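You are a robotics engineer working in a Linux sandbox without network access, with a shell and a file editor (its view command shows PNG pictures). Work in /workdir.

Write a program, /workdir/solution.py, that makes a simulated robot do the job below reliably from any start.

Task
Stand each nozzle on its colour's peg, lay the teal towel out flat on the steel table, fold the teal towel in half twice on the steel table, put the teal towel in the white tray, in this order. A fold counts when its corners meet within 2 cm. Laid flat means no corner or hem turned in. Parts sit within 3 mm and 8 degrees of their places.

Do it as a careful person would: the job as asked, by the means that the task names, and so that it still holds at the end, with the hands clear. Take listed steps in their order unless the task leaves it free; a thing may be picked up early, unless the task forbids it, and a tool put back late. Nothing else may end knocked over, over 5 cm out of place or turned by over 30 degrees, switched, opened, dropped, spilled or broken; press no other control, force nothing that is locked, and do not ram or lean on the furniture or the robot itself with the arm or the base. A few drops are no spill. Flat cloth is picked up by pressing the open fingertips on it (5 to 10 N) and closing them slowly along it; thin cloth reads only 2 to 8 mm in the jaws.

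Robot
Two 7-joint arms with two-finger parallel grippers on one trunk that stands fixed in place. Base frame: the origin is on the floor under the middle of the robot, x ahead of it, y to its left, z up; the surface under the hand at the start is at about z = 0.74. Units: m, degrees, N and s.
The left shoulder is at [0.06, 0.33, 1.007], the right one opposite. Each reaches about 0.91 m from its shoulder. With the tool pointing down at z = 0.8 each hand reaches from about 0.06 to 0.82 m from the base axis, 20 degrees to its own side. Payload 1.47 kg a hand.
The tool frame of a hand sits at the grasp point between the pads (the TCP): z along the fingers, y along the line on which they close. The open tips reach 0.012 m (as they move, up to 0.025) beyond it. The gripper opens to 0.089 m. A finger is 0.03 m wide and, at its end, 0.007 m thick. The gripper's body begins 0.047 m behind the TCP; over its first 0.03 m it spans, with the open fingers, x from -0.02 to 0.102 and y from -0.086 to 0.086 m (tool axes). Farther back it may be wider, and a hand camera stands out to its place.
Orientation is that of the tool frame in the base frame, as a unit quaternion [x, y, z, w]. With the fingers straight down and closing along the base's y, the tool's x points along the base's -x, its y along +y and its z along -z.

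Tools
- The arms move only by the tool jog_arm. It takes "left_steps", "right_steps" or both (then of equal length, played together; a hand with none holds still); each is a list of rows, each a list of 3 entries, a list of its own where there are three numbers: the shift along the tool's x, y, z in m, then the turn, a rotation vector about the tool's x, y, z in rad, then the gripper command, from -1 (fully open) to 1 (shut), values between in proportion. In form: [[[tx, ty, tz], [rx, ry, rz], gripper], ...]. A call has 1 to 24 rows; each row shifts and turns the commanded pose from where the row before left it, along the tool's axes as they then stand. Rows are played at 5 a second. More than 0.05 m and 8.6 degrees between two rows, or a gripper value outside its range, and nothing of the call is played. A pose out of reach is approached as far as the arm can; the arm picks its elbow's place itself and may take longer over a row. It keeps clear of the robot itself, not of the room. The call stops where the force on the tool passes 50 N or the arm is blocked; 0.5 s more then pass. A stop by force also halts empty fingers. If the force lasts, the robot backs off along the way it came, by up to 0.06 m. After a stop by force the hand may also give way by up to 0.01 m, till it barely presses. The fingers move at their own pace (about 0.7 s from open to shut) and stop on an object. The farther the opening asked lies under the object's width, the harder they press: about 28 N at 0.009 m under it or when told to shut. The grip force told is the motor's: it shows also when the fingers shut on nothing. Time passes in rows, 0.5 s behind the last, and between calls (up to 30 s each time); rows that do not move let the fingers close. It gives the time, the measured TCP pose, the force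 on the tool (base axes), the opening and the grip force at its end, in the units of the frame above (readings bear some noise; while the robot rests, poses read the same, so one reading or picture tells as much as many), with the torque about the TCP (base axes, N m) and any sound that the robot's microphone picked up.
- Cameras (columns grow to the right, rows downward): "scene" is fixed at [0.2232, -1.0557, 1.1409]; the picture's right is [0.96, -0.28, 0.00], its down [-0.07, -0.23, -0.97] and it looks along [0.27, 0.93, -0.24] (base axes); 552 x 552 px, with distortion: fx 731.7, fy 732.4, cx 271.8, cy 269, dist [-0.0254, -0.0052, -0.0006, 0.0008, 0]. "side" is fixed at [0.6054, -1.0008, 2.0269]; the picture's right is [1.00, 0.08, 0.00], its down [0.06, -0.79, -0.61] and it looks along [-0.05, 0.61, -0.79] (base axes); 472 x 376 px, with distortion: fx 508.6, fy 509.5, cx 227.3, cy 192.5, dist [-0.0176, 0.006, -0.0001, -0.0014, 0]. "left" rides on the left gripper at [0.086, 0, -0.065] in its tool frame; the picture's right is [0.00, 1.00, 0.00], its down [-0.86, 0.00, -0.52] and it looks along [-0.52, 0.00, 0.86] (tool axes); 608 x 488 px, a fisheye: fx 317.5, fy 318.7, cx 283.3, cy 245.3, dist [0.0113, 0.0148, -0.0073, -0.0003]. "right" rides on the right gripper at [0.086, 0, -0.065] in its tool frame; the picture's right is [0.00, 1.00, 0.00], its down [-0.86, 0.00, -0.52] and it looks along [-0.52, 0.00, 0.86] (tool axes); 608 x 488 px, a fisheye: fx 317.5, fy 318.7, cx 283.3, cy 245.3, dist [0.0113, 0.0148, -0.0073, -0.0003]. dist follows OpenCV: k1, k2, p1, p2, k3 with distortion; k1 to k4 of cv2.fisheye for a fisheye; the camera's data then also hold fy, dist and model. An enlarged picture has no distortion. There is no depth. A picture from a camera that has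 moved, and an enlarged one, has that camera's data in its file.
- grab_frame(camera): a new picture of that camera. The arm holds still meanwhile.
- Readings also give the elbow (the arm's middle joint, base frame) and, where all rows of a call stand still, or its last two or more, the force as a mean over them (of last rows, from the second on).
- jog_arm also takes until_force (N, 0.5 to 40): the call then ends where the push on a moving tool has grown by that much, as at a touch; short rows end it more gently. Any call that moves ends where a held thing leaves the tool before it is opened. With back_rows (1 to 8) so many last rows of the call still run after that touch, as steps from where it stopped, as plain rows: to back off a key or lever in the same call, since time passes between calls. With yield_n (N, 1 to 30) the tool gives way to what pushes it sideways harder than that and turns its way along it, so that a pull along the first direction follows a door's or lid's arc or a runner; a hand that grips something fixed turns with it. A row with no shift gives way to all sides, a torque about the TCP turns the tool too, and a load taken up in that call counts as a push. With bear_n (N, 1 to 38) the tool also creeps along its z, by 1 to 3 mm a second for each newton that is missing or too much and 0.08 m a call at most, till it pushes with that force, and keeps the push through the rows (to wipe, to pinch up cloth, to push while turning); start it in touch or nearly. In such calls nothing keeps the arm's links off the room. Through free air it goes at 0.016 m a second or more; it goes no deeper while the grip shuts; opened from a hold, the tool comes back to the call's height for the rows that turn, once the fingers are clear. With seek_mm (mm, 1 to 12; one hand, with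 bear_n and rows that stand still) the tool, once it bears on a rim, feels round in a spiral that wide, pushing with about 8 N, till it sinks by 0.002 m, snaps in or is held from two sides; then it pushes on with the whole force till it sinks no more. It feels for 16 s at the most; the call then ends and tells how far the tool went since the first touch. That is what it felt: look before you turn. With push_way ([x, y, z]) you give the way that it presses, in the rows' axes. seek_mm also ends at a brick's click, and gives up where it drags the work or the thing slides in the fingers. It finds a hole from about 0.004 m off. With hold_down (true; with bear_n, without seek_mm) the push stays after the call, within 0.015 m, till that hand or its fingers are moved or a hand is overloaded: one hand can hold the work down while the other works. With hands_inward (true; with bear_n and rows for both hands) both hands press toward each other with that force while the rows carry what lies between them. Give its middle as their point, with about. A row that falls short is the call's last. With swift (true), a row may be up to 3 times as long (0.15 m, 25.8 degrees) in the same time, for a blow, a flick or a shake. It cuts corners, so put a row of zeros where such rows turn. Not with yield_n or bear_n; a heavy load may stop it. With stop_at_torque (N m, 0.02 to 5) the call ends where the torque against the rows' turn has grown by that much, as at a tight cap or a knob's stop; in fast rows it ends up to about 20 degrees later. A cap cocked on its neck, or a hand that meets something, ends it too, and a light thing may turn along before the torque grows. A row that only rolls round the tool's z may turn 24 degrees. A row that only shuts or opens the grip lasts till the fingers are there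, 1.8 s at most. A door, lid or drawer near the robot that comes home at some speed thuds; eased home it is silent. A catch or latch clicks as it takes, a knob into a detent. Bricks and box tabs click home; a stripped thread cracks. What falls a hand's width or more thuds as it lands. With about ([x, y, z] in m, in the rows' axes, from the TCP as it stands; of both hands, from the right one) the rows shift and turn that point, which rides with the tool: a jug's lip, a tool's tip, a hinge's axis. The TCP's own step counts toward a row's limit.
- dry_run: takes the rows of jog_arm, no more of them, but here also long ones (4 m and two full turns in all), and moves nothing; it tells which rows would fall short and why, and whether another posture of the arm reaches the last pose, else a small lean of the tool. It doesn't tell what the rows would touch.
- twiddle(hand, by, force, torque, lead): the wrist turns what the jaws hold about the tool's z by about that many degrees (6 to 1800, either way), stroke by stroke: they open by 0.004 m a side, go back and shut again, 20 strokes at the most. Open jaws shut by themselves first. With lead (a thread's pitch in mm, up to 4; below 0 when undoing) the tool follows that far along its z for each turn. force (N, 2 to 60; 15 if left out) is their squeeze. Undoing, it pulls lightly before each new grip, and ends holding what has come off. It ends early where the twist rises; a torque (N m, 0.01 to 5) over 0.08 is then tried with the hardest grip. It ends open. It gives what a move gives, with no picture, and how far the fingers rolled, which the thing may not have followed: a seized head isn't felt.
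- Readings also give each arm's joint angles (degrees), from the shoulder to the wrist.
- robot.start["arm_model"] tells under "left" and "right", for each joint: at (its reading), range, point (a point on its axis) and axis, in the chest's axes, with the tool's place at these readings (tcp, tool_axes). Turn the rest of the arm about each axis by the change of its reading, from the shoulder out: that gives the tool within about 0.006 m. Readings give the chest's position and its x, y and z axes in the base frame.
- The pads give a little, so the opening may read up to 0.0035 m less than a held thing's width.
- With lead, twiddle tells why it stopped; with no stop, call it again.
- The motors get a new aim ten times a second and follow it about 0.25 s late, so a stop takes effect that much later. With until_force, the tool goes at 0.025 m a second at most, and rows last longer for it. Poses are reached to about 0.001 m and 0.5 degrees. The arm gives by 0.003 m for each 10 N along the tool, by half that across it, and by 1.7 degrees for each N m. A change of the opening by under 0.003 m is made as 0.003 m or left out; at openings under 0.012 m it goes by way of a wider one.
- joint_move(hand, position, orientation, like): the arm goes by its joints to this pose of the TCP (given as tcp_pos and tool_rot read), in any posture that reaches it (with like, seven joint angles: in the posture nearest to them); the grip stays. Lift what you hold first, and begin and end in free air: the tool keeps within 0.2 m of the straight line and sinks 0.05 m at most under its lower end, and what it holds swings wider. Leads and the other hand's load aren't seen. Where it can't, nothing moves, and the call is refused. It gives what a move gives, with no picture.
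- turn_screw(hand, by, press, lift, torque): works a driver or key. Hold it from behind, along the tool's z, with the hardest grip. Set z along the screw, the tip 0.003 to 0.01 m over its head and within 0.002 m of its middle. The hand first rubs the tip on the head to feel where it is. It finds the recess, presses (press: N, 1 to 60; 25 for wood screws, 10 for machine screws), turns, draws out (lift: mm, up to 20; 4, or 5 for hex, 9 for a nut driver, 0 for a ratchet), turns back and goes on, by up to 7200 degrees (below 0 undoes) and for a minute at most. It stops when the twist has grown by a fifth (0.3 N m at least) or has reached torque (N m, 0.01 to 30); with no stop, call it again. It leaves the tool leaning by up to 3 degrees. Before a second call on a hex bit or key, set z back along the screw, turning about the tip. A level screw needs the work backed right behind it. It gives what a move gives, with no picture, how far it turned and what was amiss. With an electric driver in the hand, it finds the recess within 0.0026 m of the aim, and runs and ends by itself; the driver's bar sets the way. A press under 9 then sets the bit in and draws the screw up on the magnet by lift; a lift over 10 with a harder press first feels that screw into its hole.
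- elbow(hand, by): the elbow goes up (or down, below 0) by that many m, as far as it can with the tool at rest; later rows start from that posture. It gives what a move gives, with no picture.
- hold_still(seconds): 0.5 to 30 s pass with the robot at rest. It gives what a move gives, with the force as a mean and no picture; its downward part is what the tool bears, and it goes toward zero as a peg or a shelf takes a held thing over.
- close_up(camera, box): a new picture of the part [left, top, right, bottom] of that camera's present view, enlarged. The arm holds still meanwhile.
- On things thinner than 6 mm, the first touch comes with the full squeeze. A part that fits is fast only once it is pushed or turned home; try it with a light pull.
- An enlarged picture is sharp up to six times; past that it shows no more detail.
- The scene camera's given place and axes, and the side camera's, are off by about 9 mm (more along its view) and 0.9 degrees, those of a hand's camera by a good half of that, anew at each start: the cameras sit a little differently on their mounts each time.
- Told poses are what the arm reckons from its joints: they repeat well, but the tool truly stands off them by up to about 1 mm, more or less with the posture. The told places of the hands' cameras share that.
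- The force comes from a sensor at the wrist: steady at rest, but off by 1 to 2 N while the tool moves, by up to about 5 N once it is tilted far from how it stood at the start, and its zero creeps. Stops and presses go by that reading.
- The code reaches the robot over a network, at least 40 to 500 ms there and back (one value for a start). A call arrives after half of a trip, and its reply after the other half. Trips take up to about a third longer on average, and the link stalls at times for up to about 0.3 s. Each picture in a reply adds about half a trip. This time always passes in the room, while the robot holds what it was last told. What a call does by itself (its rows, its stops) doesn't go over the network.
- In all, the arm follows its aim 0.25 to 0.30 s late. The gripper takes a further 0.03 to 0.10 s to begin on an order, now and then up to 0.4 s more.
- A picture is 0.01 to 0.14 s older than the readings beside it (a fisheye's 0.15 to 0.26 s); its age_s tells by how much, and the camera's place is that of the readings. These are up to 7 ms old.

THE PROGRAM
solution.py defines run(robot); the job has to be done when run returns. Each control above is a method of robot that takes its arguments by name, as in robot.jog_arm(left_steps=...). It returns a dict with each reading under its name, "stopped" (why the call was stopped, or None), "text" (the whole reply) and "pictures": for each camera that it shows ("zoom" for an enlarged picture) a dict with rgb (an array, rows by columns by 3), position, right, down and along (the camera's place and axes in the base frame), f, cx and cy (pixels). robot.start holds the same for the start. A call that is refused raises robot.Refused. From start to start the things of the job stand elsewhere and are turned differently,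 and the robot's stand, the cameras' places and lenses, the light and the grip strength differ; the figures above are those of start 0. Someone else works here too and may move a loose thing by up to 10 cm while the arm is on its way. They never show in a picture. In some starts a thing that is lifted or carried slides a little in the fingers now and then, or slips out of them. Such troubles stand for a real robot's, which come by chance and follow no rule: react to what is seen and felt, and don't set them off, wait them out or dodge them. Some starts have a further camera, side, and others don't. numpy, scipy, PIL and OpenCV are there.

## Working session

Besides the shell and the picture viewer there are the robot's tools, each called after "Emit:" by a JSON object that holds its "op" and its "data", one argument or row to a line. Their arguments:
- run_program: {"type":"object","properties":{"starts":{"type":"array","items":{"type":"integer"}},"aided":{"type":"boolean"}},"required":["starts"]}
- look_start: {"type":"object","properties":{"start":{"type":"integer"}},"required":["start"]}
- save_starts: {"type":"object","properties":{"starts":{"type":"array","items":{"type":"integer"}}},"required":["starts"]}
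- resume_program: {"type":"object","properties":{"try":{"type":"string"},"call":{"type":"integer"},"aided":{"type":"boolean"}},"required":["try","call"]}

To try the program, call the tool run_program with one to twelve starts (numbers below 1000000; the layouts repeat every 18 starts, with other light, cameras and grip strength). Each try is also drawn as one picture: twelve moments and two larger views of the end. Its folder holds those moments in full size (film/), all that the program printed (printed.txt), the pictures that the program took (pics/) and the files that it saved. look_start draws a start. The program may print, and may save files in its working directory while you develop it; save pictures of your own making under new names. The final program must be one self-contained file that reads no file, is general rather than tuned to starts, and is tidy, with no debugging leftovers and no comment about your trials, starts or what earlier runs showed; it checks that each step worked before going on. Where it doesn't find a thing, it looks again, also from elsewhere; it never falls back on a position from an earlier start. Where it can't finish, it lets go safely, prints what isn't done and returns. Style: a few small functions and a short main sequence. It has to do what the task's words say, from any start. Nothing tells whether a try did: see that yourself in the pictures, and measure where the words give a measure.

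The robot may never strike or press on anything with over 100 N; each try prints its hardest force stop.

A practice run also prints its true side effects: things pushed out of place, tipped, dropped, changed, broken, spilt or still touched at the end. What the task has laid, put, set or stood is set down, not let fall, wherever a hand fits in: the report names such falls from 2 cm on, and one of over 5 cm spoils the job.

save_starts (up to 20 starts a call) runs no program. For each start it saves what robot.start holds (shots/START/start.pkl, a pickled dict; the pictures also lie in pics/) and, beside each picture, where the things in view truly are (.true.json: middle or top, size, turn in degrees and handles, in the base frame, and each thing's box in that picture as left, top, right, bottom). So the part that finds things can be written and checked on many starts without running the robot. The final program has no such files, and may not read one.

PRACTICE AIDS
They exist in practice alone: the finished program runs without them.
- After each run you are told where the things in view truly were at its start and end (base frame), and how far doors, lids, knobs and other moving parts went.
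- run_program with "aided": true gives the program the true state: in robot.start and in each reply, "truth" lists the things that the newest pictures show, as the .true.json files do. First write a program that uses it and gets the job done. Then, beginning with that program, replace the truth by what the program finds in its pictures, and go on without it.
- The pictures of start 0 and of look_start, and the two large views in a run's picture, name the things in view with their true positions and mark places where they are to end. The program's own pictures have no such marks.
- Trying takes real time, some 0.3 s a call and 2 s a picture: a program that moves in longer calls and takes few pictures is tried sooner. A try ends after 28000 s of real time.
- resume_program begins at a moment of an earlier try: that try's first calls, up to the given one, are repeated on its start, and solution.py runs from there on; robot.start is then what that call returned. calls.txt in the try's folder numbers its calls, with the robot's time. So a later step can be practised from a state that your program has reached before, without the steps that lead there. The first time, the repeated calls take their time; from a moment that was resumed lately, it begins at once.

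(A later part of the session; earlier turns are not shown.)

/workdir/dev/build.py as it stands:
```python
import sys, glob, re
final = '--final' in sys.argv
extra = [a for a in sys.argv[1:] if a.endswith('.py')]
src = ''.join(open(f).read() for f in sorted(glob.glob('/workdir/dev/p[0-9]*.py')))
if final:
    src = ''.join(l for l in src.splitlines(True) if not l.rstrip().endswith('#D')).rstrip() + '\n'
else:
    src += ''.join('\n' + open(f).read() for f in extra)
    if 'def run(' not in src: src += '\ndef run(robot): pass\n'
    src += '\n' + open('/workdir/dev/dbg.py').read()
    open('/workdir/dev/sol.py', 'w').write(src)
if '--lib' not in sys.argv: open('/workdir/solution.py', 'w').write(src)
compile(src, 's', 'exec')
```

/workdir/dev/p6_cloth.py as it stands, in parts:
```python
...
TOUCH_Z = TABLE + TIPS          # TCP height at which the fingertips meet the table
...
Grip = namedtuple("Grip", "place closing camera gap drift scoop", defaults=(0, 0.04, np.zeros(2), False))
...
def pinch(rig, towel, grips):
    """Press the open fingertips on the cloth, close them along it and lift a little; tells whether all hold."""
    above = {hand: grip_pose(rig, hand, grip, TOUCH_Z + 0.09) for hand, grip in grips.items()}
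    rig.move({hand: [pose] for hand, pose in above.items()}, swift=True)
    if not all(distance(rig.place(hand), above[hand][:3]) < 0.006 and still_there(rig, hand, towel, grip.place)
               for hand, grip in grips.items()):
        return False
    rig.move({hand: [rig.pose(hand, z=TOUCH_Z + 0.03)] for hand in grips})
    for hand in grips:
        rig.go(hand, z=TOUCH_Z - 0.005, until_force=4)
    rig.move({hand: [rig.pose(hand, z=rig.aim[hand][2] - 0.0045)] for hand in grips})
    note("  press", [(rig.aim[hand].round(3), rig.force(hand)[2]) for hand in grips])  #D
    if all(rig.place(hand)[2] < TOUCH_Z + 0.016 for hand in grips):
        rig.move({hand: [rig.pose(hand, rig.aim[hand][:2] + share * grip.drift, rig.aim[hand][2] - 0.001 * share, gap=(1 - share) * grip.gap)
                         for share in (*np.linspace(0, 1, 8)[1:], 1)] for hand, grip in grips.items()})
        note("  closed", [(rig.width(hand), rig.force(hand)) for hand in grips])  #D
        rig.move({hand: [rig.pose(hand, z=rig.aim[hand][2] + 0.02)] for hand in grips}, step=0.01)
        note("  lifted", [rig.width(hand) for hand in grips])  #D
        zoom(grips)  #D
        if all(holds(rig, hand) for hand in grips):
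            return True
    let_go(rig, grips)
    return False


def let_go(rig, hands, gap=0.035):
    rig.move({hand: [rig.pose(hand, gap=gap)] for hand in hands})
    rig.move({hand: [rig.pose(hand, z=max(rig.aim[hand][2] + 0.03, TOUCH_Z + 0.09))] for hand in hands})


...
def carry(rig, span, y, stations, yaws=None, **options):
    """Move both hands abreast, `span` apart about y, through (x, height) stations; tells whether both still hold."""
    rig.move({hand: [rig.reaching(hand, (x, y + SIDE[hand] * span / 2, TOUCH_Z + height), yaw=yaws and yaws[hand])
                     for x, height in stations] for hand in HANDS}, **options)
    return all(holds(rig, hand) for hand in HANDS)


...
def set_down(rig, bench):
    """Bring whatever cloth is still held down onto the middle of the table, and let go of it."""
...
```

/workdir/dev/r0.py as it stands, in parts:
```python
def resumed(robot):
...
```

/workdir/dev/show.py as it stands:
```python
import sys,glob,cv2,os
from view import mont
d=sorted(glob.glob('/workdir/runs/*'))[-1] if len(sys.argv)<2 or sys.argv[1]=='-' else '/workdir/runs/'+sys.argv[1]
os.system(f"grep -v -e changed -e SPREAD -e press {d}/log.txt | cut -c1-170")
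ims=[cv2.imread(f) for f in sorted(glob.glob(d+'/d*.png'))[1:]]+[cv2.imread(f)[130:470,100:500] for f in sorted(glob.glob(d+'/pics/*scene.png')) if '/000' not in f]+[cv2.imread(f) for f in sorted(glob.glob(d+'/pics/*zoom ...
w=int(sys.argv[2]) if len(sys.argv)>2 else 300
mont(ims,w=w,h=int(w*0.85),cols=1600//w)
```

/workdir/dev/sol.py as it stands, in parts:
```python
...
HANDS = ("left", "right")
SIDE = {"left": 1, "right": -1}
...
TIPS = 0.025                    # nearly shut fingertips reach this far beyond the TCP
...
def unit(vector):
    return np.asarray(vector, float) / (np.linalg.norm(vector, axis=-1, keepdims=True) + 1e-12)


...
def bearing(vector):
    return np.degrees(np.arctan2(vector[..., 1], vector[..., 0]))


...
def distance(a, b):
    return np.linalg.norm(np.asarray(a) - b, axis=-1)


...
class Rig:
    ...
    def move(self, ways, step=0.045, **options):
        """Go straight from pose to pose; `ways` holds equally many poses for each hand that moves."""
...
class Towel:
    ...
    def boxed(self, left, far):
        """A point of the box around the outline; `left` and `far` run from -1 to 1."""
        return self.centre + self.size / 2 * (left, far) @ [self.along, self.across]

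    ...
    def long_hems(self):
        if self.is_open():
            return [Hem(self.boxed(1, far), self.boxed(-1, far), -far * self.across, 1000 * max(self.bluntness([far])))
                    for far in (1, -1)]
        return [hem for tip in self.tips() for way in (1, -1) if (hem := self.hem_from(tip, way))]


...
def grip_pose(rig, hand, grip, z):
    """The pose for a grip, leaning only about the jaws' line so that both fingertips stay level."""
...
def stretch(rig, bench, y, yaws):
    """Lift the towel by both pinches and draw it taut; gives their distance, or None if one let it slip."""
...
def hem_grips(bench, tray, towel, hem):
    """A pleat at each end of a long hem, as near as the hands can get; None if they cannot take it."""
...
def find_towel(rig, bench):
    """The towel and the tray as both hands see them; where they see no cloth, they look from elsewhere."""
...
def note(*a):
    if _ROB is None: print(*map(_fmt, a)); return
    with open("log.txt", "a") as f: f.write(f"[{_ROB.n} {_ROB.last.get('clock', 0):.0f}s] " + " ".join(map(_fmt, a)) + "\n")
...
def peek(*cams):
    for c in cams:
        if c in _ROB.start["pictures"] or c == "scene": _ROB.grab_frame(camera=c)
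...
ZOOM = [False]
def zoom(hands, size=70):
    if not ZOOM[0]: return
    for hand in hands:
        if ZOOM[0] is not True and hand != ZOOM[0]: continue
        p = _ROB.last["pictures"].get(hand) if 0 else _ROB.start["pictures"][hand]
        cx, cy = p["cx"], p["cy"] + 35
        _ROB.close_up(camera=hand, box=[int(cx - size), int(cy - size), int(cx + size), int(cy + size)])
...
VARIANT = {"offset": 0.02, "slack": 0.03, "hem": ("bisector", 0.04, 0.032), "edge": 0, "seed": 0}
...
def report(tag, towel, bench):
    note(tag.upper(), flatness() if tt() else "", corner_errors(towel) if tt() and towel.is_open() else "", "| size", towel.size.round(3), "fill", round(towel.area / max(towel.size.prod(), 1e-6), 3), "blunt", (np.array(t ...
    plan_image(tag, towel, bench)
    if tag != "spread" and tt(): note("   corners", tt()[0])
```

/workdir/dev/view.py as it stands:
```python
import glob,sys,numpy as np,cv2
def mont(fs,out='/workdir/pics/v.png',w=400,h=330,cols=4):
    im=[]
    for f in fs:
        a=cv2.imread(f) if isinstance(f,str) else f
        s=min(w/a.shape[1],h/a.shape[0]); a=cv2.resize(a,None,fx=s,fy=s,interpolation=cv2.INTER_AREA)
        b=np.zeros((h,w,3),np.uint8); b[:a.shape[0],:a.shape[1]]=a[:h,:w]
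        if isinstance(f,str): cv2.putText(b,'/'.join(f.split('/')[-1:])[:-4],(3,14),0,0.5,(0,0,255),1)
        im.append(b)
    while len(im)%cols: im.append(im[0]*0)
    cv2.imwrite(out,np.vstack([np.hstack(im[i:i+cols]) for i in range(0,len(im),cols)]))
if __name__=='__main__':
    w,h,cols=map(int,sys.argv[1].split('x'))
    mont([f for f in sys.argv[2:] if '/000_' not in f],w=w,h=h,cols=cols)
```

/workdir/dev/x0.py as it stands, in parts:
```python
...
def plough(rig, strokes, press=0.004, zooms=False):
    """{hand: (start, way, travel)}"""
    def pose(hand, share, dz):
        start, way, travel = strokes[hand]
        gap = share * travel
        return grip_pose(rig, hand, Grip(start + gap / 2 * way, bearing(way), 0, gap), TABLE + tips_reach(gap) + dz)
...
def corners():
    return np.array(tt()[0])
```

Emit:
{"op": "resume_program", "data": {
  "try": "011_start48",
  "call": 221,
  "aided": true
}}

```text
start 48: the program ran to its end; ended at 481 s after 65 calls; force stops 0; side effects: none; picture: runs/020_start48/film.png
truly, at the start (base frame, m): red flow nozzle middle [0.455, 0.234, 0.762], turned 134.0 degrees; yellow flow nozzle middle [0.642, 0.106, 0.762], turned -38.0 degrees; green flow nozzle middle [0.424, 0.175, 0.762], turned 94.0 degrees; blue flow nozzle middle [0.455, 0.443, 0.762], turned 1.0 degrees; teal towel middle [0.579, -0.08, 0.759], its own corners [[0.523, -0.075, 0.741], [0.494, -0.21, 0.741], [0.586, -0.177, 0.758], [0.718, 0.019, 0.741]], 37% lying open; steel table top [0.685, -0.05, 0.74], turned -90.0 degrees; white tray top [0.565, -0.365, 0.744], turned -90.0 degrees
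truly, at the end (base frame, m): red flow nozzle middle [0.539, 0.336, 0.772], turned 135.0 degrees; yellow flow nozzle middle [0.539, 0.282, 0.772], turned -38.0 degrees; green flow nozzle middle [0.54, 0.228, 0.772], turned 95.0 degrees; blue flow nozzle middle [0.54, 0.174, 0.772], turned 1.0 degrees; teal towel middle [0.588, -0.069, 0.744], its own corners [[0.527, -0.23, 0.742], [0.72, -0.265, 0.741], [0.715, 0.131, 0.741], [0.54, 0.055, 0.741]], 89% lying open; steel table top [0.685, -0.05, 0.74], turned -90.0 degrees; white tray top [0.564, -0.405, 0.744], turned -90.0 degrees; white tray middle [0.564, -0.405, 0.752], turned -90.0 degrees; bench multimeter range knob middle [0.579, -0.638, 0.949], turned to 0.0 degrees (shut 0.0, open 180.0)
truly, parts that move: bench multimeter range knob turns from 0 (shut) to 180 (open) degrees: 0 at the start, 0 to 0 on the way, 0 at the end
```

```bash
cd /workdir/dev; python3 show.py - 320 | cut -c1-200
```

```text
[3 380s] FLAT sides 268 273 | 389 386 | 472 473 z[7, 1, 1, 1] open 0.99 err 2^1 4^1 4^1 7^7 | size [0.394,0.276] fill 0.987 blunt [6,7,8,7] flaws [4,38,11,7]
[3 380s]    corners [[0.41,-0.252,0.747],[0.678,-0.252,0.741],[0.678,0.137,0.741],[0.405,0.134,0.741]]
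[3 380s] hem 1 [[2,0.032],[1,0.031]] 0
[11 396s]   closed [[0.0023,[-0.6,1.4,7.6]],[0.0023,[-0.3,-2.9,7.8]]]
[12 398s]   lifted [0.0023,0.0023]
[16 403s] taut 0.3021 [-0.1,-1.4,-0.3] [-0.1,0.1,-0.3] 0.0023 0.0023
[20 413s]   stroked [[[0.7025,0.1043,0.763,179.8854,0.0,-0.0,0.04],[-0.6,-1.0,3.3]],[[0.7025,-0.2319,0.763,-180.1146,0.0,0.0,0.04],[0.3,-0.2,4.8]]]
[26 420s] FLAT sides 180 193 | 381 282 | 407 346 z[2, 1, 1, 1] open 0.87 err 2^1 22^1 119^1 84^2 | size [0.396,0.27] fill 0.878 blunt [6,66,17,58] flaws [38,22,5,34,51]
[26 420s]    corners [[0.523,-0.226,0.742],[0.702,-0.249,0.741],[0.716,0.132,0.741],[0.539,0.056,0.741]]
[34 436s]   closed [[0.,[0.3,0.8,5.5]],[0.0016,[0.6,-2.4,5.6]]]
[35 437s]   lifted [0.,0.0016]
[41 443s] FLAT sides 186 183 | 378 282 | 397 352 z[2, 1, 1, 1] open 0.86 err 8^1 11^1 116^1 82^2 | size [0.388,0.268] fill 0.892 blunt [11,65,11,57] flaws [32,12,28]
[41 443s]    corners [[0.523,-0.226,0.742],[0.707,-0.253,0.741],[0.709,0.125,0.741],[0.539,0.056,0.741]]
[46 454s]   pl [[[-0.8,-0.6,6.8],0.0137],[[-0.9,-1.3,7.0],0.0152]]
[48 457s]   pl [[[-0.1,-0.3,5.6],0.0285],[[-0.7,-1.0,7.1],0.0312]]
[53 461s] FLAT sides 196 189 | 394 282 | 404 365 z[2, 1, 1, 1] open 0.87 err 5^1 4^1 116^1 83^2 | size [0.39,0.27] fill 0.887 blunt [8,64,6,58] flaws [7,5,28,51]
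[53 461s]    corners [[0.523,-0.226,0.742],[0.715,-0.264,0.741],[0.713,0.13,0.741],[0.539,0.056,0.741]]
[58 472s]   pl [[[-1.4,-0.1,6.0],0.0129],[[-0.2,-0.9,7.1],0.0121]]
[60 475s]   pl [[[-0.3,-0.5,5.9],0.0265],[[0.4,-1.4,6.2],0.025]]
[65 480s] FLAT sides 196 191 | 396 285 | 407 367 z[2, 1, 1, 1] open 0.89 err 5^1 1^1 116^1 82^2 | size [0.394,0.268] fill 0.891 blunt [8,61,4,57] flaws [13,5,30]
[65 480s]    corners [[0.527,-0.23,0.742],[0.72,-0.265,0.741],[0.715,0.131,0.741],[0.54,0.055,0.741]]
```

View /workdir/pics/v.png

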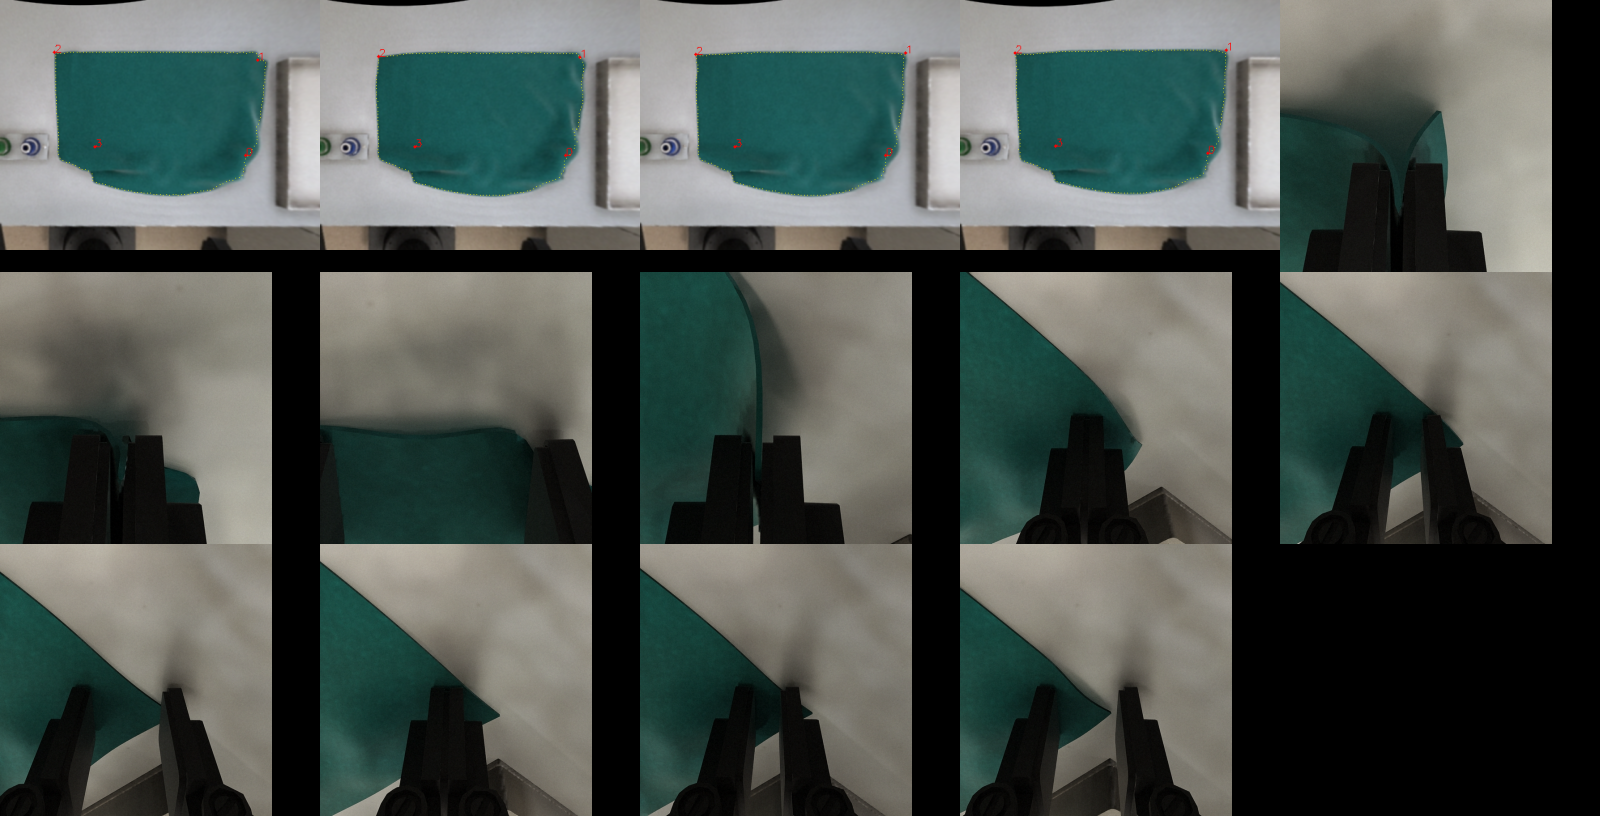

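```bash
cd /workdir/dev && python3 - <<'EOF'
s=open('p6_cloth.py').read()
a=s.index('    rig.move({hand: [rig.pose(hand, z=TOUCH_Z + 0.03)] for hand in grips})'); b=s.index('    note("  press"')
s=s[:a]+'''    rig.move({hand: [rig.pose(hand, z=TOUCH_Z + 0.02)] for hand in grips})
    rig.move({hand: [rig.pose(hand, z=TOUCH_Z - 0.003)] for hand in grips}, until_force=12)
'''+s[b:]
open('p6_cloth.py','w').write(s)
EOF
cat >> x0.py <<'EOF'

def peg_lay(rig, bench, far, inside, stations, gap=0.04, side=0.017, scoop=True, tilt=0):
    towel, tray = find_towel(rig, bench); report("flat", towel, bench)
    inward = -far * towel.across
    grips = {}
    for h in HANDS:
        end = towel.edge(towel.boxed(SIDE[h], far) + 0.02 * inward, -SIDE[h] * towel.along)
        edge = towel.edge(end - 0.02 * inward - SIDE[h] * side * towel.along, inward)
        grips[h] = Grip(edge + (inside - gap / 2) * inward, bearing(inward), 90 * SIDE[h], gap, gap / 2 * inward, scoop)
    if not pinch(rig, towel, grips):
        return
    span = stretch(rig, bench, bench.middle, {h: 270 * SIDE[h] for h in HANDS})
    if not span: return set_down(rig, bench)
    peek("scene")
    st = [(bench.front + x, h) for x, h in stations]
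    way = np.sign(st[-1][0] - st[0][0])
    carry(rig, span - 0.012, bench.middle, st[:2]); peek("scene")
    carry(rig, span - 0.012, bench.middle, st[2:], step=0.03)
    zoom(HANDS, 110)
    rig.move({h: [rig.pose(h, gap=0.016)] for h in HANDS})
    rig.move({h: [rig.pose(h, rig.aim[h][:2] + [way * 0.012, 0], TOUCH_Z + 0.003), rig.pose(h, rig.aim[h][:2] + [way * 0.028, 0], TOUCH_Z + 0.002), rig.pose(h, rig.aim[h][:2] + [way * 0.028, 0], TOUCH_Z - 0.002)] for h in HANDS}, step=0.01)
    zoom(HANDS, 110)
    let_go(rig, HANDS, 0.016)
EDGE = ((-0.04, 0.33), (-0.04, 0.12), (0.05, 0.07), (0.25, 0.03), (0.29, 0.008))
BACK = ((0.36, 0.33), (0.33, 0.28), (0.25, 0.22), (0.08, 0.04), (0.04, 0.008))
EOF
cat > e14.py <<'EOF'
def run(robot):
    rig, bench = resumed(robot)
    bench.middle += 0.015
    ZOOM[0] = "right"
    peg_lay(rig, bench, 1, 0.024, EDGE)
    peg_lay(rig, bench, -1, 0.032, EDGE)
    peg_lay(rig, bench, -1, 0.018, BACK)
    towel, tray = find_towel(rig, bench); report("flat", towel, bench)
EOF
python3 build.py r0.py x0.py e14.py
```

```text
(no output)
```

Emit:
{"op": "resume_program", "data": {
  "try": "020_start48",
  "call": 65,
  "aided": true
}}

```text
start 48: the program ran to its end; ended at 148 s after 33 calls; force stops 0; side effects: none; picture: runs/021_start48/film.png
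truly, at the start (base frame, m): red flow nozzle middle [0.455, 0.234, 0.762], turned 134.0 degrees; yellow flow nozzle middle [0.642, 0.106, 0.762], turned -38.0 degrees; green flow nozzle middle [0.424, 0.175, 0.762], turned 94.0 degrees; blue flow nozzle middle [0.455, 0.443, 0.762], turned 1.0 degrees; teal towel middle [0.579, -0.08, 0.759], its own corners [[0.523, -0.075, 0.741], [0.494, -0.21, 0.741], [0.586, -0.177, 0.758], [0.718, 0.019, 0.741]], 37% lying open; steel table top [0.685, -0.05, 0.74], turned -90.0 degrees; white tray top [0.565, -0.365, 0.744], turned -90.0 degrees
truly, at the end (base frame, m): red flow nozzle middle [0.539, 0.336, 0.772], turned 135.0 degrees; yellow flow nozzle middle [0.539, 0.282, 0.772], turned -38.0 degrees; green flow nozzle middle [0.54, 0.228, 0.772], turned 95.0 degrees; blue flow nozzle middle [0.54, 0.174, 0.772], turned 1.0 degrees; teal towel middle [0.587, -0.088, 0.758], its own corners [[0.522, -0.075, 0.741], [0.494, -0.21, 0.741], [0.587, -0.179, 0.756], [0.734, 0.001, 0.741]], 38% lying open; steel table top [0.685, -0.05, 0.74], turned -90.0 degrees; white tray top [0.565, -0.365, 0.744], turned -90.0 degrees; white tray middle [0.565, -0.365, 0.752], turned -90.0 degrees; bench multimeter range knob middle [0.579, -0.638, 0.949], turned to 0.0 degrees (shut 0.0, open 180.0)
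truly, parts that move: bench multimeter range knob turns from 0 (shut) to 180 (open) degrees: 0 at the start, 0 to 0 on the way, 0 at the end
```

```bash
cd /workdir/dev; python3 show.py - 320 | cut -c1-200; head -3 ../runs/021*/calls.txt; tail -2 ../runs/020*/calls.txt
```

```text
[3 99s] FLAT sides 138 237 | 99 216 | 121 320 z[1, 1, 18, 1] open 0.37  | size [0.302,0.165] fill 0.75 blunt [56,47,14,51] flaws [9,6,30,28,36]
[3 99s]    corners [[0.523,-0.075,0.741],[0.494,-0.21,0.741],[0.586,-0.177,0.758],[0.718,0.019,0.741]]
[7 106s] FLAT sides 138 237 | 99 216 | 121 320 z[1, 1, 18, 1] open 0.37  | size [0.301,0.165] fill 0.754 blunt [56,47,13,50] flaws [7,7,29,33,49]
[7 106s]    corners [[0.523,-0.075,0.741],[0.494,-0.21,0.741],[0.586,-0.177,0.758],[0.718,0.019,0.741]]
[13 118s]   closed [[0.0039,[-0.7,1.6,6.9]],[0.,[-1.0,0.8,3.6]]]
[14 120s]   lifted [0.0012,0.]
[20 126s] FLAT sides 138 236 | 99 225 | 124 321 z[1, 1, 16, 1] open 0.38  | size [0.292,0.165] fill 0.799 blunt [49,34,3,46] flaws [7,4,42,29]
[20 126s]    corners [[0.522,-0.075,0.741],[0.494,-0.21,0.741],[0.587,-0.179,0.756],[0.731,0.007,0.741]]
[26 139s]   closed [[0.,[-0.6,1.2,6.8]],[0.,[-0.1,-2.3,2.4]]]
[27 140s]   lifted [0.,0.]
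[33 146s] FLAT sides 138 233 | 99 225 | 124 320 z[1, 1, 16, 1] open 0.38  | size [0.292,0.165] fill 0.795 blunt [49,37,4,46] flaws [7,5,44,55]
[33 146s]    corners [[0.522,-0.075,0.741],[0.494,-0.21,0.741],[0.587,-0.179,0.756],[0.734,0.001,0.741]]
1 1.1 s jog_arm
2 3.7 s jog_arm
3 5.7 s jog_arm
285 480.5 s grab_frame
286 481.2 s grab_frame
```

View /workdir/pics/v.png

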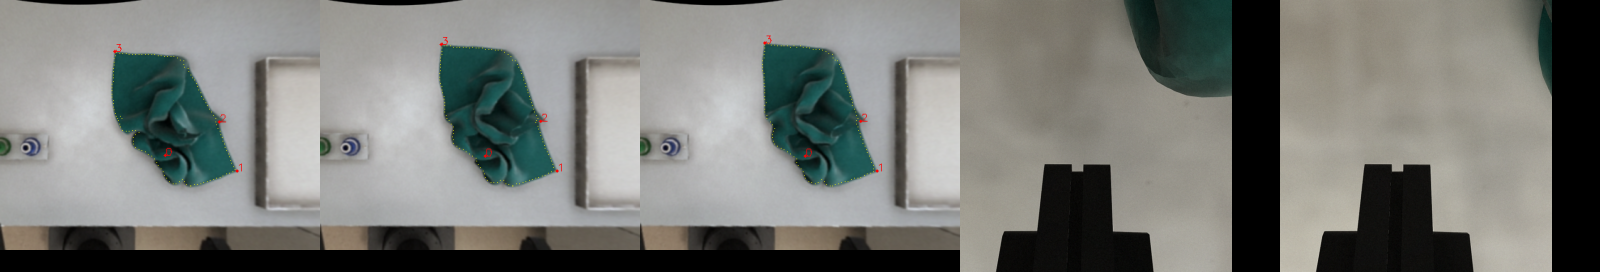

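Emit:
{"op": "resume_program", "data": {
  "try": "020_start48",
  "call": 286,
  "aided": true
}}

```text
start 48: the program ran to its end; ended at 528 s after 36 calls; force stops 0; side effects: none; picture: runs/022_start48/film.png
truly, at the start (base frame, m): red flow nozzle middle [0.455, 0.234, 0.762], turned 134.0 degrees; yellow flow nozzle middle [0.642, 0.106, 0.762], turned -38.0 degrees; green flow nozzle middle [0.424, 0.175, 0.762], turned 94.0 degrees; blue flow nozzle middle [0.455, 0.443, 0.762], turned 1.0 degrees; teal towel middle [0.579, -0.08, 0.759], its own corners [[0.523, -0.075, 0.741], [0.494, -0.21, 0.741], [0.586, -0.177, 0.758], [0.718, 0.019, 0.741]], 37% lying open; steel table top [0.685, -0.05, 0.74], turned -90.0 degrees; white tray top [0.565, -0.365, 0.744], turned -90.0 degrees
truly, at the end (base frame, m): red flow nozzle middle [0.539, 0.336, 0.772], turned 135.0 degrees; yellow flow nozzle middle [0.539, 0.282, 0.772], turned -38.0 degrees; green flow nozzle middle [0.54, 0.228, 0.772], turned 95.0 degrees; blue flow nozzle middle [0.54, 0.174, 0.772], turned 1.0 degrees; teal towel middle [0.579, -0.073, 0.744], its own corners [[0.528, -0.231, 0.742], [0.717, -0.258, 0.741], [0.695, 0.133, 0.741], [0.529, 0.051, 0.741]], 86% lying open; steel table top [0.685, -0.05, 0.74], turned -90.0 degrees; white tray top [0.568, -0.406, 0.744], turned -91.0 degrees; white tray middle [0.568, -0.406, 0.752], turned -91.0 degrees; bench multimeter range knob middle [0.579, -0.638, 0.949], turned to 0.0 degrees (shut 0.0, open 180.0)
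truly, parts that move: bench multimeter range knob turns from 0 (shut) to 180 (open) degrees: 0 at the start, 0 to 0 on the way, 0 at the end
```

```bash
cd /workdir/dev; python3 show.py - 320 | cut -c1-200
```

```text
[3 483s] FLAT sides 196 191 | 396 285 | 407 367 z[2, 1, 1, 1] open 0.89 err 5^1 1^1 116^1 82^2 | size [0.394,0.268] fill 0.891 blunt [8,61,4,57] flaws [46,12,8,31,52]
[3 483s]    corners [[0.527,-0.23,0.742],[0.72,-0.265,0.741],[0.715,0.131,0.741],[0.54,0.055,0.741]]
[9 495s]   closed [[0.0043,[0.5,-0.4,5.8]],[0.0023,[1.5,-0.5,5.9]]]
[10 496s]   lifted [0.,0.0023]
[16 502s] FLAT sides 191 185 | 392 282 | 400 362 z[2, 1, 1, 1] open 0.86 err 1^1 5^1 118^1 88^2 | size [0.396,0.266] fill 0.876 blunt [4,66,8,63] flaws [53,34,5,25]
[16 502s]    corners [[0.528,-0.231,0.742],[0.717,-0.258,0.741],[0.695,0.133,0.741],[0.529,0.051,0.741]]
[26 515s] FLAT sides 191 185 | 392 282 | 400 362 z[2, 1, 1, 1] open 0.86 err 1^1 4^1 118^1 87^2 | size [0.395,0.266] fill 0.878 blunt [4,65,8,61] flaws [45,38,8,28]
[26 515s]    corners [[0.528,-0.231,0.742],[0.717,-0.258,0.741],[0.695,0.133,0.741],[0.529,0.051,0.741]]
[36 527s] FLAT sides 191 185 | 392 282 | 400 362 z[2, 1, 1, 1] open 0.86 err 2^1 4^1 118^1 87^2 | size [0.394,0.266] fill 0.879 blunt [3,65,8,60] flaws [49,37,7,32]
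[36 527s]    corners [[0.528,-0.231,0.742],[0.717,-0.258,0.741],[0.695,0.133,0.741],[0.529,0.051,0.741]]
```

View /workdir/pics/v.png

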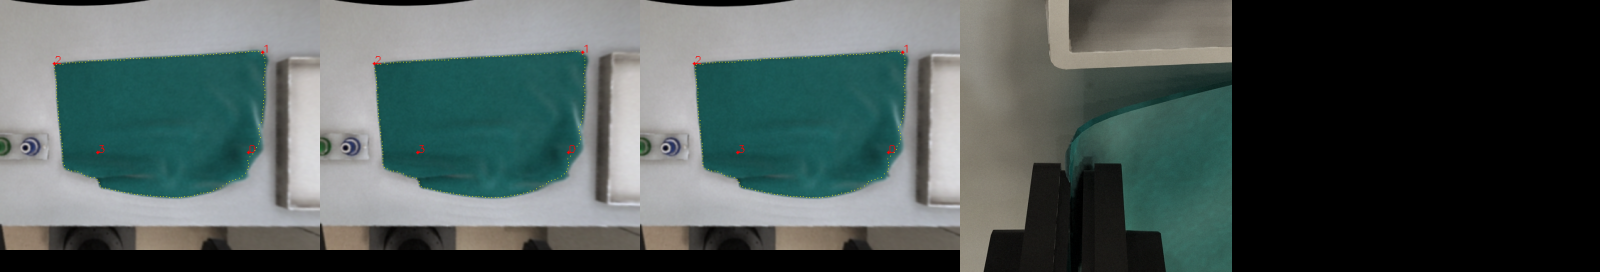

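```bash
cd /workdir/runs/022_start48 && grep -e changed -e press log.txt | cut -c1-200; sed -n '4,10p;17,20p' trace.txt | sed 's/ e\[[^]]*\] q\[[^]]*\]//g' | cut -c1-230; cd /workdir/dev; python3 view.py 530x430x3 ../runs/022_start48/pics/*0{17,18,19,20}*.png ../runs/022_start48/pics/*30[45]*.png 2>&1 | tail -1; ls ../runs/022_start48/pics | grep png | tr '\n' ' '
```

```text
[5 488s]   changed left 0.0101
[6 488s]   changed right 0.0226
[8 492s]   press [[[0.712,0.112,0.762,270.0,-6.0,0.0,0.04],4.],[[0.718,-0.247,0.762,-270.0,-6.0,0.0,0.04],4.4]]
[18 506s]   changed left 0.
[19 506s]   changed right 0.
[21 510s]   press [[[0.428,0.113,0.778,273.653,6.228,0.604,0.04],-0.2],[[0.453,-0.273,0.787,-266.755,6.083,-0.071,0.04],3.1]]
[28 519s]   changed left 0.
[29 519s]   changed right 0.
[31 523s]   press [[[0.415,0.111,0.774,273.245,6.069,0.415,0.04],-0.4],[[0.442,-0.273,0.782,-266.263,7.442,0.73,0.04],0.5]]
4 jog_arm t=487.9 w=248 {left_steps:7 right_steps:7 swift:True} l:[0.7112,0.1128,0.8553] F[-0.6,-0.1,0.1] g0.0398/0.1 r:[0.7169,-0.2466,0.8558] F[-0.4,-1.1,0.5] g0.0398/0.0
5 grab_frame t=487.9 w=251 {camera:left}  T[[0.527,-0.23,0.742],[0.72,-0.265,0.741],[0.715,0.131,0.741],[0.54,0.055,0.741]] 0.89
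6 grab_frame t=487.9 w=254 {camera:right}  T[[0.527,-0.23,0.742],[0.72,-0.265,0.741],[0.715,0.131,0.741],[0.54,0.055,0.741]] 0.89
7 jog_arm t=490.5 w=256 {left_steps:2 right_steps:2} l:[0.7123,0.1129,0.7866] F[-0.8,-0.5,0.4] g0.0398/0.0 r:[0.7176,-0.2467,0.7865] F[-0.3,-1.3,0.7] g0.0398/0.0
8 jog_arm t=492.2 w=259 {left_steps:1 right_steps:1 until_force:12} l:[0.7133,0.1131,0.7661] F[-0.6,0.4,4.0] g0.0398/0.1 r:[0.7188,-0.2465,0.7657] F[0.2,-1.2,4.4] g0.0398/0.9
9 jog_arm t=494.6 w=269 {left_steps:8 right_steps:8} l:[0.694,0.1121,0.7655] F[0.5,-0.4,5.8] g0.0043/3.5 r:[0.6993,-0.2457,0.7657] F[1.5,-0.5,5.9] g0.0023/10.8
10 jog_arm t=496.3 w=278 {left_steps:2 right_steps:2} l:[0.6924,0.1128,0.7821] F[-0.4,-0.4,0.1] g0.0/22.5 r:[0.6976,-0.2463,0.7819] F[-0.2,-1.1,0.0] g0.0023/10.4
17 jog_arm t=506.3 w=303 {left_steps:5 right_steps:5 swift:True} l:[0.4285,0.1123,0.8555] F[-0.7,0.0,-0.1] g0.0398/0.1 r:[0.451,-0.2731,0.8555] F[0.0,-1.2,0.3] g0.0398/0.1
18 grab_frame t=506.3 w=306 {camera:left}  T[[0.528,-0.231,0.742],[0.717,-0.258,0.741],[0.695,0.133,0.741],[0.529,0.051,0.741]] 0.86
19 grab_frame t=506.3 w=309 {camera:right}  T[[0.528,-0.231,0.742],[0.717,-0.258,0.741],[0.695,0.133,0.741],[0.529,0.051,0.741]] 0.86
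20 jog_arm t=508.9 w=310 {left_steps:2 right_steps:2} l:[0.4291,0.1119,0.7867] F[-0.6,0.1,0.1] g0.0398/0.0 r:[0.4519,-0.273,0.7899] F[-2.7,-1.4,10.3] g0.0406/2.2
AttributeError: 'NoneType' object has no attribute 'shape'
332_right.png 334_left.png 335_right.png 337_left.png 338_right.png 344_zoom.png 348_left.png 349_right.png 351_left.png 352_right.png 358_left.png 359_right.png 361_left.png 362_right.png 369_left.png 370_right.png 
```

```bash
cd /workdir/dev && cat >> x0.py <<'EOF'

def pleat_lay(rig, bench, far, stations, slack=0.006, peeks=(2,)):
    towel, tray = find_towel(rig, bench); report("flat", towel, bench)
    grips = hem_grips(bench, tray, towel, towel.long_hems()[far < 0])
    if not (grips and pinch(rig, towel, grips)):
        return
    span = stretch(rig, bench, bench.middle, {h: 180 * SIDE[h] for h in HANDS})
    if not span: return set_down(rig, bench)
    peek("scene")
    st = [(bench.front + x, h) for x, h in stations]
    for a, b in zip((0, *peeks), (*peeks, 99)):
        carry(rig, span - slack, bench.middle, st[a:b], step=0.03); peek("scene")
    strokes = {}
    for hand, grip in grips.items():
        start, travel = rig.aim[hand][:2] + TIPS * np.sin(np.radians(rig.aim[hand][4:6])), 0.004 + np.linalg.norm(grip.drift)
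        strokes[hand] = [grip_pose(rig, hand, Grip(start + [0, SIDE[hand] * share * travel], 90, 0, share * grip.gap), TOUCH_Z - 0.002) for share in np.linspace(0, 1, 6)]
    rig.move(strokes)
    let_go(rig, HANDS, 0.04)
EOF
cat > e15.py <<'EOF'
def run(robot):
    rig, bench = resumed(robot)
    bench.middle += 0.015
    VARIANT["hem"] = ("pleat", 0.04, 0.03)
    pleat_lay(rig, bench, 1, EDGE, peeks=(2, 3))
    pleat_lay(rig, bench, -1, ((0.36, 0.33), (0.33, 0.28), (0.25, 0.22), (0.08, 0.04), (0.04, 0.008)), peeks=(2, 3))
    towel, tray = find_towel(rig, bench); report("flat", towel, bench)
EOF
python3 build.py r0.py x0.py e15.py
```

```text
(no output)
```

Emit:
{"op": "resume_program", "data": {
  "try": "020_start48",
  "call": 286,
  "aided": true
}}

```text
start 48: the program ran to its end; ended at 557 s after 49 calls; force stops 0; side effects: none; picture: runs/023_start48/film.png
truly, at the start (base frame, m): red flow nozzle middle [0.455, 0.234, 0.762], turned 134.0 degrees; yellow flow nozzle middle [0.642, 0.106, 0.762], turned -38.0 degrees; green flow nozzle middle [0.424, 0.175, 0.762], turned 94.0 degrees; blue flow nozzle middle [0.455, 0.443, 0.762], turned 1.0 degrees; teal towel middle [0.579, -0.08, 0.759], its own corners [[0.523, -0.075, 0.741], [0.494, -0.21, 0.741], [0.586, -0.177, 0.758], [0.718, 0.019, 0.741]], 37% lying open; steel table top [0.685, -0.05, 0.74], turned -90.0 degrees; white tray top [0.565, -0.365, 0.744], turned -90.0 degrees
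truly, at the end (base frame, m): red flow nozzle middle [0.539, 0.336, 0.772], turned 135.0 degrees; yellow flow nozzle middle [0.539, 0.282, 0.772], turned -38.0 degrees; green flow nozzle middle [0.54, 0.228, 0.772], turned 95.0 degrees; blue flow nozzle middle [0.54, 0.174, 0.772], turned 1.0 degrees; teal towel middle [0.557, -0.065, 0.744], its own corners [[0.424, -0.262, 0.745], [0.631, -0.248, 0.752], [0.659, 0.131, 0.741], [0.425, 0.134, 0.741]], 89% lying open; steel table top [0.685, -0.05, 0.74], turned -90.0 degrees; white tray top [0.564, -0.405, 0.744], turned -90.0 degrees; white tray middle [0.564, -0.405, 0.752], turned -90.0 degrees; bench multimeter range knob middle [0.579, -0.638, 0.949], turned to 0.0 degrees (shut 0.0, open 180.0)
truly, parts that move: bench multimeter range knob turns from 0 (shut) to 180 (open) degrees: 0 at the start, 0 to 0 on the way, 0 at the end
```

```bash
cd /workdir/dev; python3 show.py - 400 | cut -c1-200
```

```text
[3 483s] FLAT sides 196 191 | 396 285 | 407 367 z[2, 1, 1, 1] open 0.89 err 5^1 1^1 116^1 82^2 | size [0.394,0.268] fill 0.891 blunt [8,61,4,55] flaws [42,13,5,31,51]
[3 483s]    corners [[0.527,-0.23,0.742],[0.72,-0.265,0.741],[0.715,0.131,0.741],[0.54,0.055,0.741]]
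[9 496s]   closed [[0.0023,[-0.5,1.3,5.2]],[0.0023,[-0.3,-2.5,6.4]]]
[10 497s]   lifted [0.0023,0.0023]
[13 503s] taut 0.3023 [-0.7,-1.2,0.0] [0.3,0.3,0.5] 0.0023 0.0023
[26 522s] FLAT sides 255 273 | 376 386 | 476 450 z[5, 1, 1, 1] open 1.0 err 2^1 25^1 8^1 9^5 | size [0.394,0.278] fill 0.974 blunt [2,10,19,9] flaws [16,24,32,4,6]
[26 522s]    corners [[0.436,-0.259,0.745],[0.69,-0.24,0.741],[0.702,0.136,0.741],[0.429,0.127,0.741]]
[32 534s]   closed [[0.0023,[-0.7,2.1,9.1]],[0.0027,[-0.4,-2.5,8.6]]]
[33 535s]   lifted [0.0023,0.0027]
[36 540s] taut 0.3029 [-0.6,-1.6,-0.2] [0.0,0.7,0.3] 0.0023 0.0027
[49 556s] FLAT sides 208 234 | 380 396 | 458 434 z[5, 12, 1, 1] open 0.89 err 16^1 43^12 1^1 4^5 | size [0.396,0.251] fill 0.938 blunt [11,3,20,4] flaws [8,4,44,4]
[49 556s]    corners [[0.424,-0.262,0.745],[0.631,-0.248,0.752],[0.659,0.131,0.741],[0.425,0.134,0.741]]
```

View /workdir/pics/v.png

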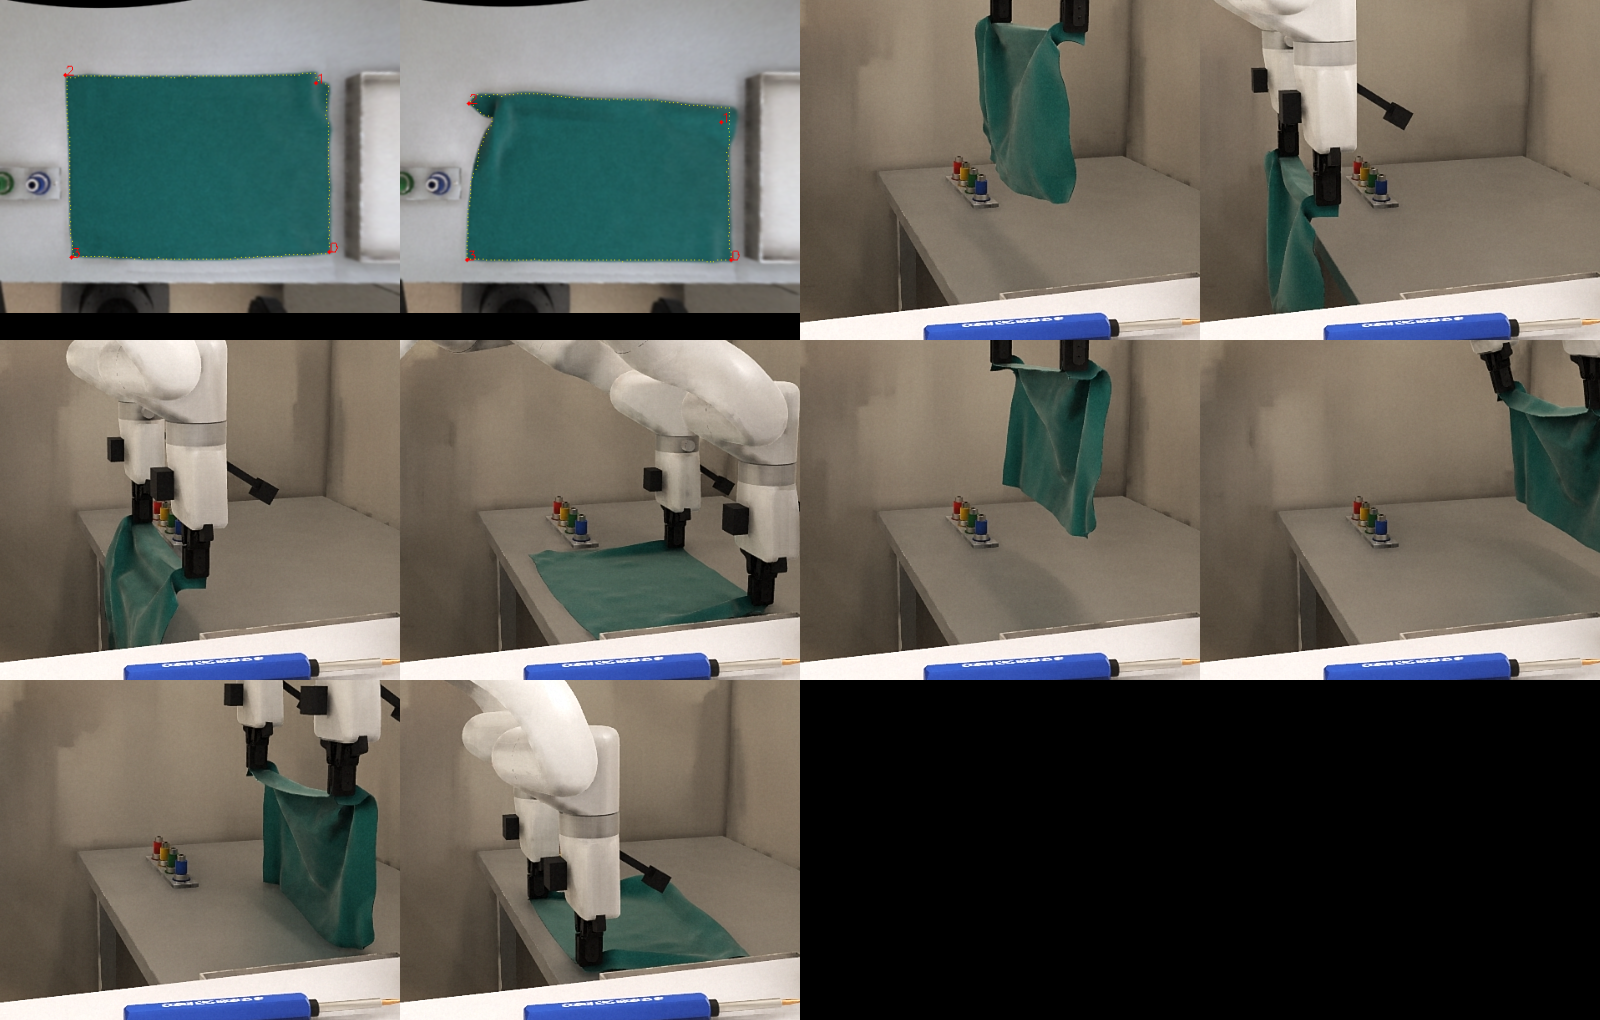

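```bash
cd /workdir/dev && tail -1 ../runs/023*/calls.txt && cat >> x0.py <<'EOF'

def flip(rig, bench, towel, d=0.029, gap=0.04, side=0.014):
    inward = towel.across
    grips = {}
    for h in HANDS:
        end = towel.edge(towel.boxed(SIDE[h], -1) + d * inward, -SIDE[h] * towel.along)
        edge = towel.edge(end - d * inward - SIDE[h] * side * towel.along, inward)
        grips[h] = Grip(edge + d * inward, bearing(inward), 90 * SIDE[h], gap)
    if not pinch(rig, towel, grips):
        return
    span = stretch(rig, bench, bench.middle, {h: 270 * SIDE[h] for h in HANDS})
    if not span: return set_down(rig, bench)
    peek("scene")
    carry(rig, span - 0.01, bench.middle, [(bench.front + x, h) for x, h in EDGE[:2]])
    carry(rig, span - 0.01, bench.middle, [(bench.front + x, h) for x, h in ((0.05, 0.07), (0.24, 0.03), (0.27, 0.012))], step=0.03)
    peek("scene"); zoom(HANDS, 110)
    rig.move({h: [rig.pose(h, gap=0.025)] for h in HANDS})
    zoom(HANDS, 110)
    rig.move({h: [rig.pose(h, rig.aim[h][:2] + [0.02, 0], TOUCH_Z + 0.006), rig.pose(h, rig.aim[h][:2] + [0.045, 0], TOUCH_Z + 0.006)] for h in HANDS}, step=0.01)
    zoom(HANDS, 110)
    let_go(rig, HANDS, 0.025)

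def plough_true(rig, bench, towel, far, zooms=True):
    c = corners()[:, :2]; strokes = {}
    for h in HANDS:
        end = towel.boxed(SIDE[h], far); tip = c[distance(c, end).argmin()]
        depth = (end - tip) @ towel.across * far
        way = unit(far * towel.across * (2 * depth + 0.005) + SIDE[h] * towel.along * max(0, (end - tip) @ towel.along * SIDE[h]))
        strokes[h] = (tip - 0.016 * way - SIDE[h] * towel.along * 0.012 * abs(way @ towel.across) ** 4, way, min(0.085, 2 * depth + 0.03))
    note("strokes", strokes)
    plough(rig, strokes, zooms=zooms)
EOF
cat > e16.py <<'EOF'
def run(robot):
    rig, bench = resumed(robot)
    bench.middle += 0.015
    ZOOM[0] = "right"
    towel, tray = find_towel(rig, bench); report("flat", towel, bench)
    flip(rig, bench, towel)
    for far in (1, -1, 1):
        towel, tray = find_towel(rig, bench); report("flat", towel, bench)
        plough_true(rig, bench, towel, far)
    towel, tray = find_towel(rig, bench); report("flat", towel, bench)
EOF
python3 build.py r0.py x0.py e16.py
```

```text
335 556.8 s grab_frame
```

Emit:
{"op": "resume_program", "data": {
  "try": "023_start48",
  "call": 335,
  "aided": true
}}

```text
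start 48: the program ran to its end; ended at 652 s after 64 calls; force stops 0; side effects: none; picture: runs/024_start48/film.png
truly, at the start (base frame, m): red flow nozzle middle [0.455, 0.234, 0.762], turned 134.0 degrees; yellow flow nozzle middle [0.642, 0.106, 0.762], turned -38.0 degrees; green flow nozzle middle [0.424, 0.175, 0.762], turned 94.0 degrees; blue flow nozzle middle [0.455, 0.443, 0.762], turned 1.0 degrees; teal towel middle [0.579, -0.08, 0.759], its own corners [[0.523, -0.075, 0.741], [0.494, -0.21, 0.741], [0.586, -0.177, 0.758], [0.718, 0.019, 0.741]], 37% lying open; steel table top [0.685, -0.05, 0.74], turned -90.0 degrees; white tray top [0.565, -0.365, 0.744], turned -90.0 degrees
truly, at the end (base frame, m): red flow nozzle middle [0.539, 0.336, 0.772], turned 135.0 degrees; yellow flow nozzle middle [0.539, 0.282, 0.772], turned -38.0 degrees; green flow nozzle middle [0.54, 0.228, 0.772], turned 95.0 degrees; blue flow nozzle middle [0.54, 0.174, 0.772], turned 1.0 degrees; teal towel middle [0.615, -0.049, 0.741], its own corners [[0.759, -0.238, 0.744], [0.492, -0.246, 0.754], [0.477, 0.143, 0.741], [0.74, 0.15, 0.753]], 99% lying open; steel table top [0.685, -0.05, 0.74], turned -90.0 degrees; white tray top [0.564, -0.405, 0.744], turned -90.0 degrees; white tray middle [0.564, -0.405, 0.752], turned -90.0 degrees; bench multimeter range knob middle [0.579, -0.638, 0.949], turned to 0.0 degrees (shut 0.0, open 180.0)
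truly, parts that move: bench multimeter range knob turns from 0 (shut) to 180 (open) degrees: 0 at the start, 0 to 0 on the way, 0 at the end
```

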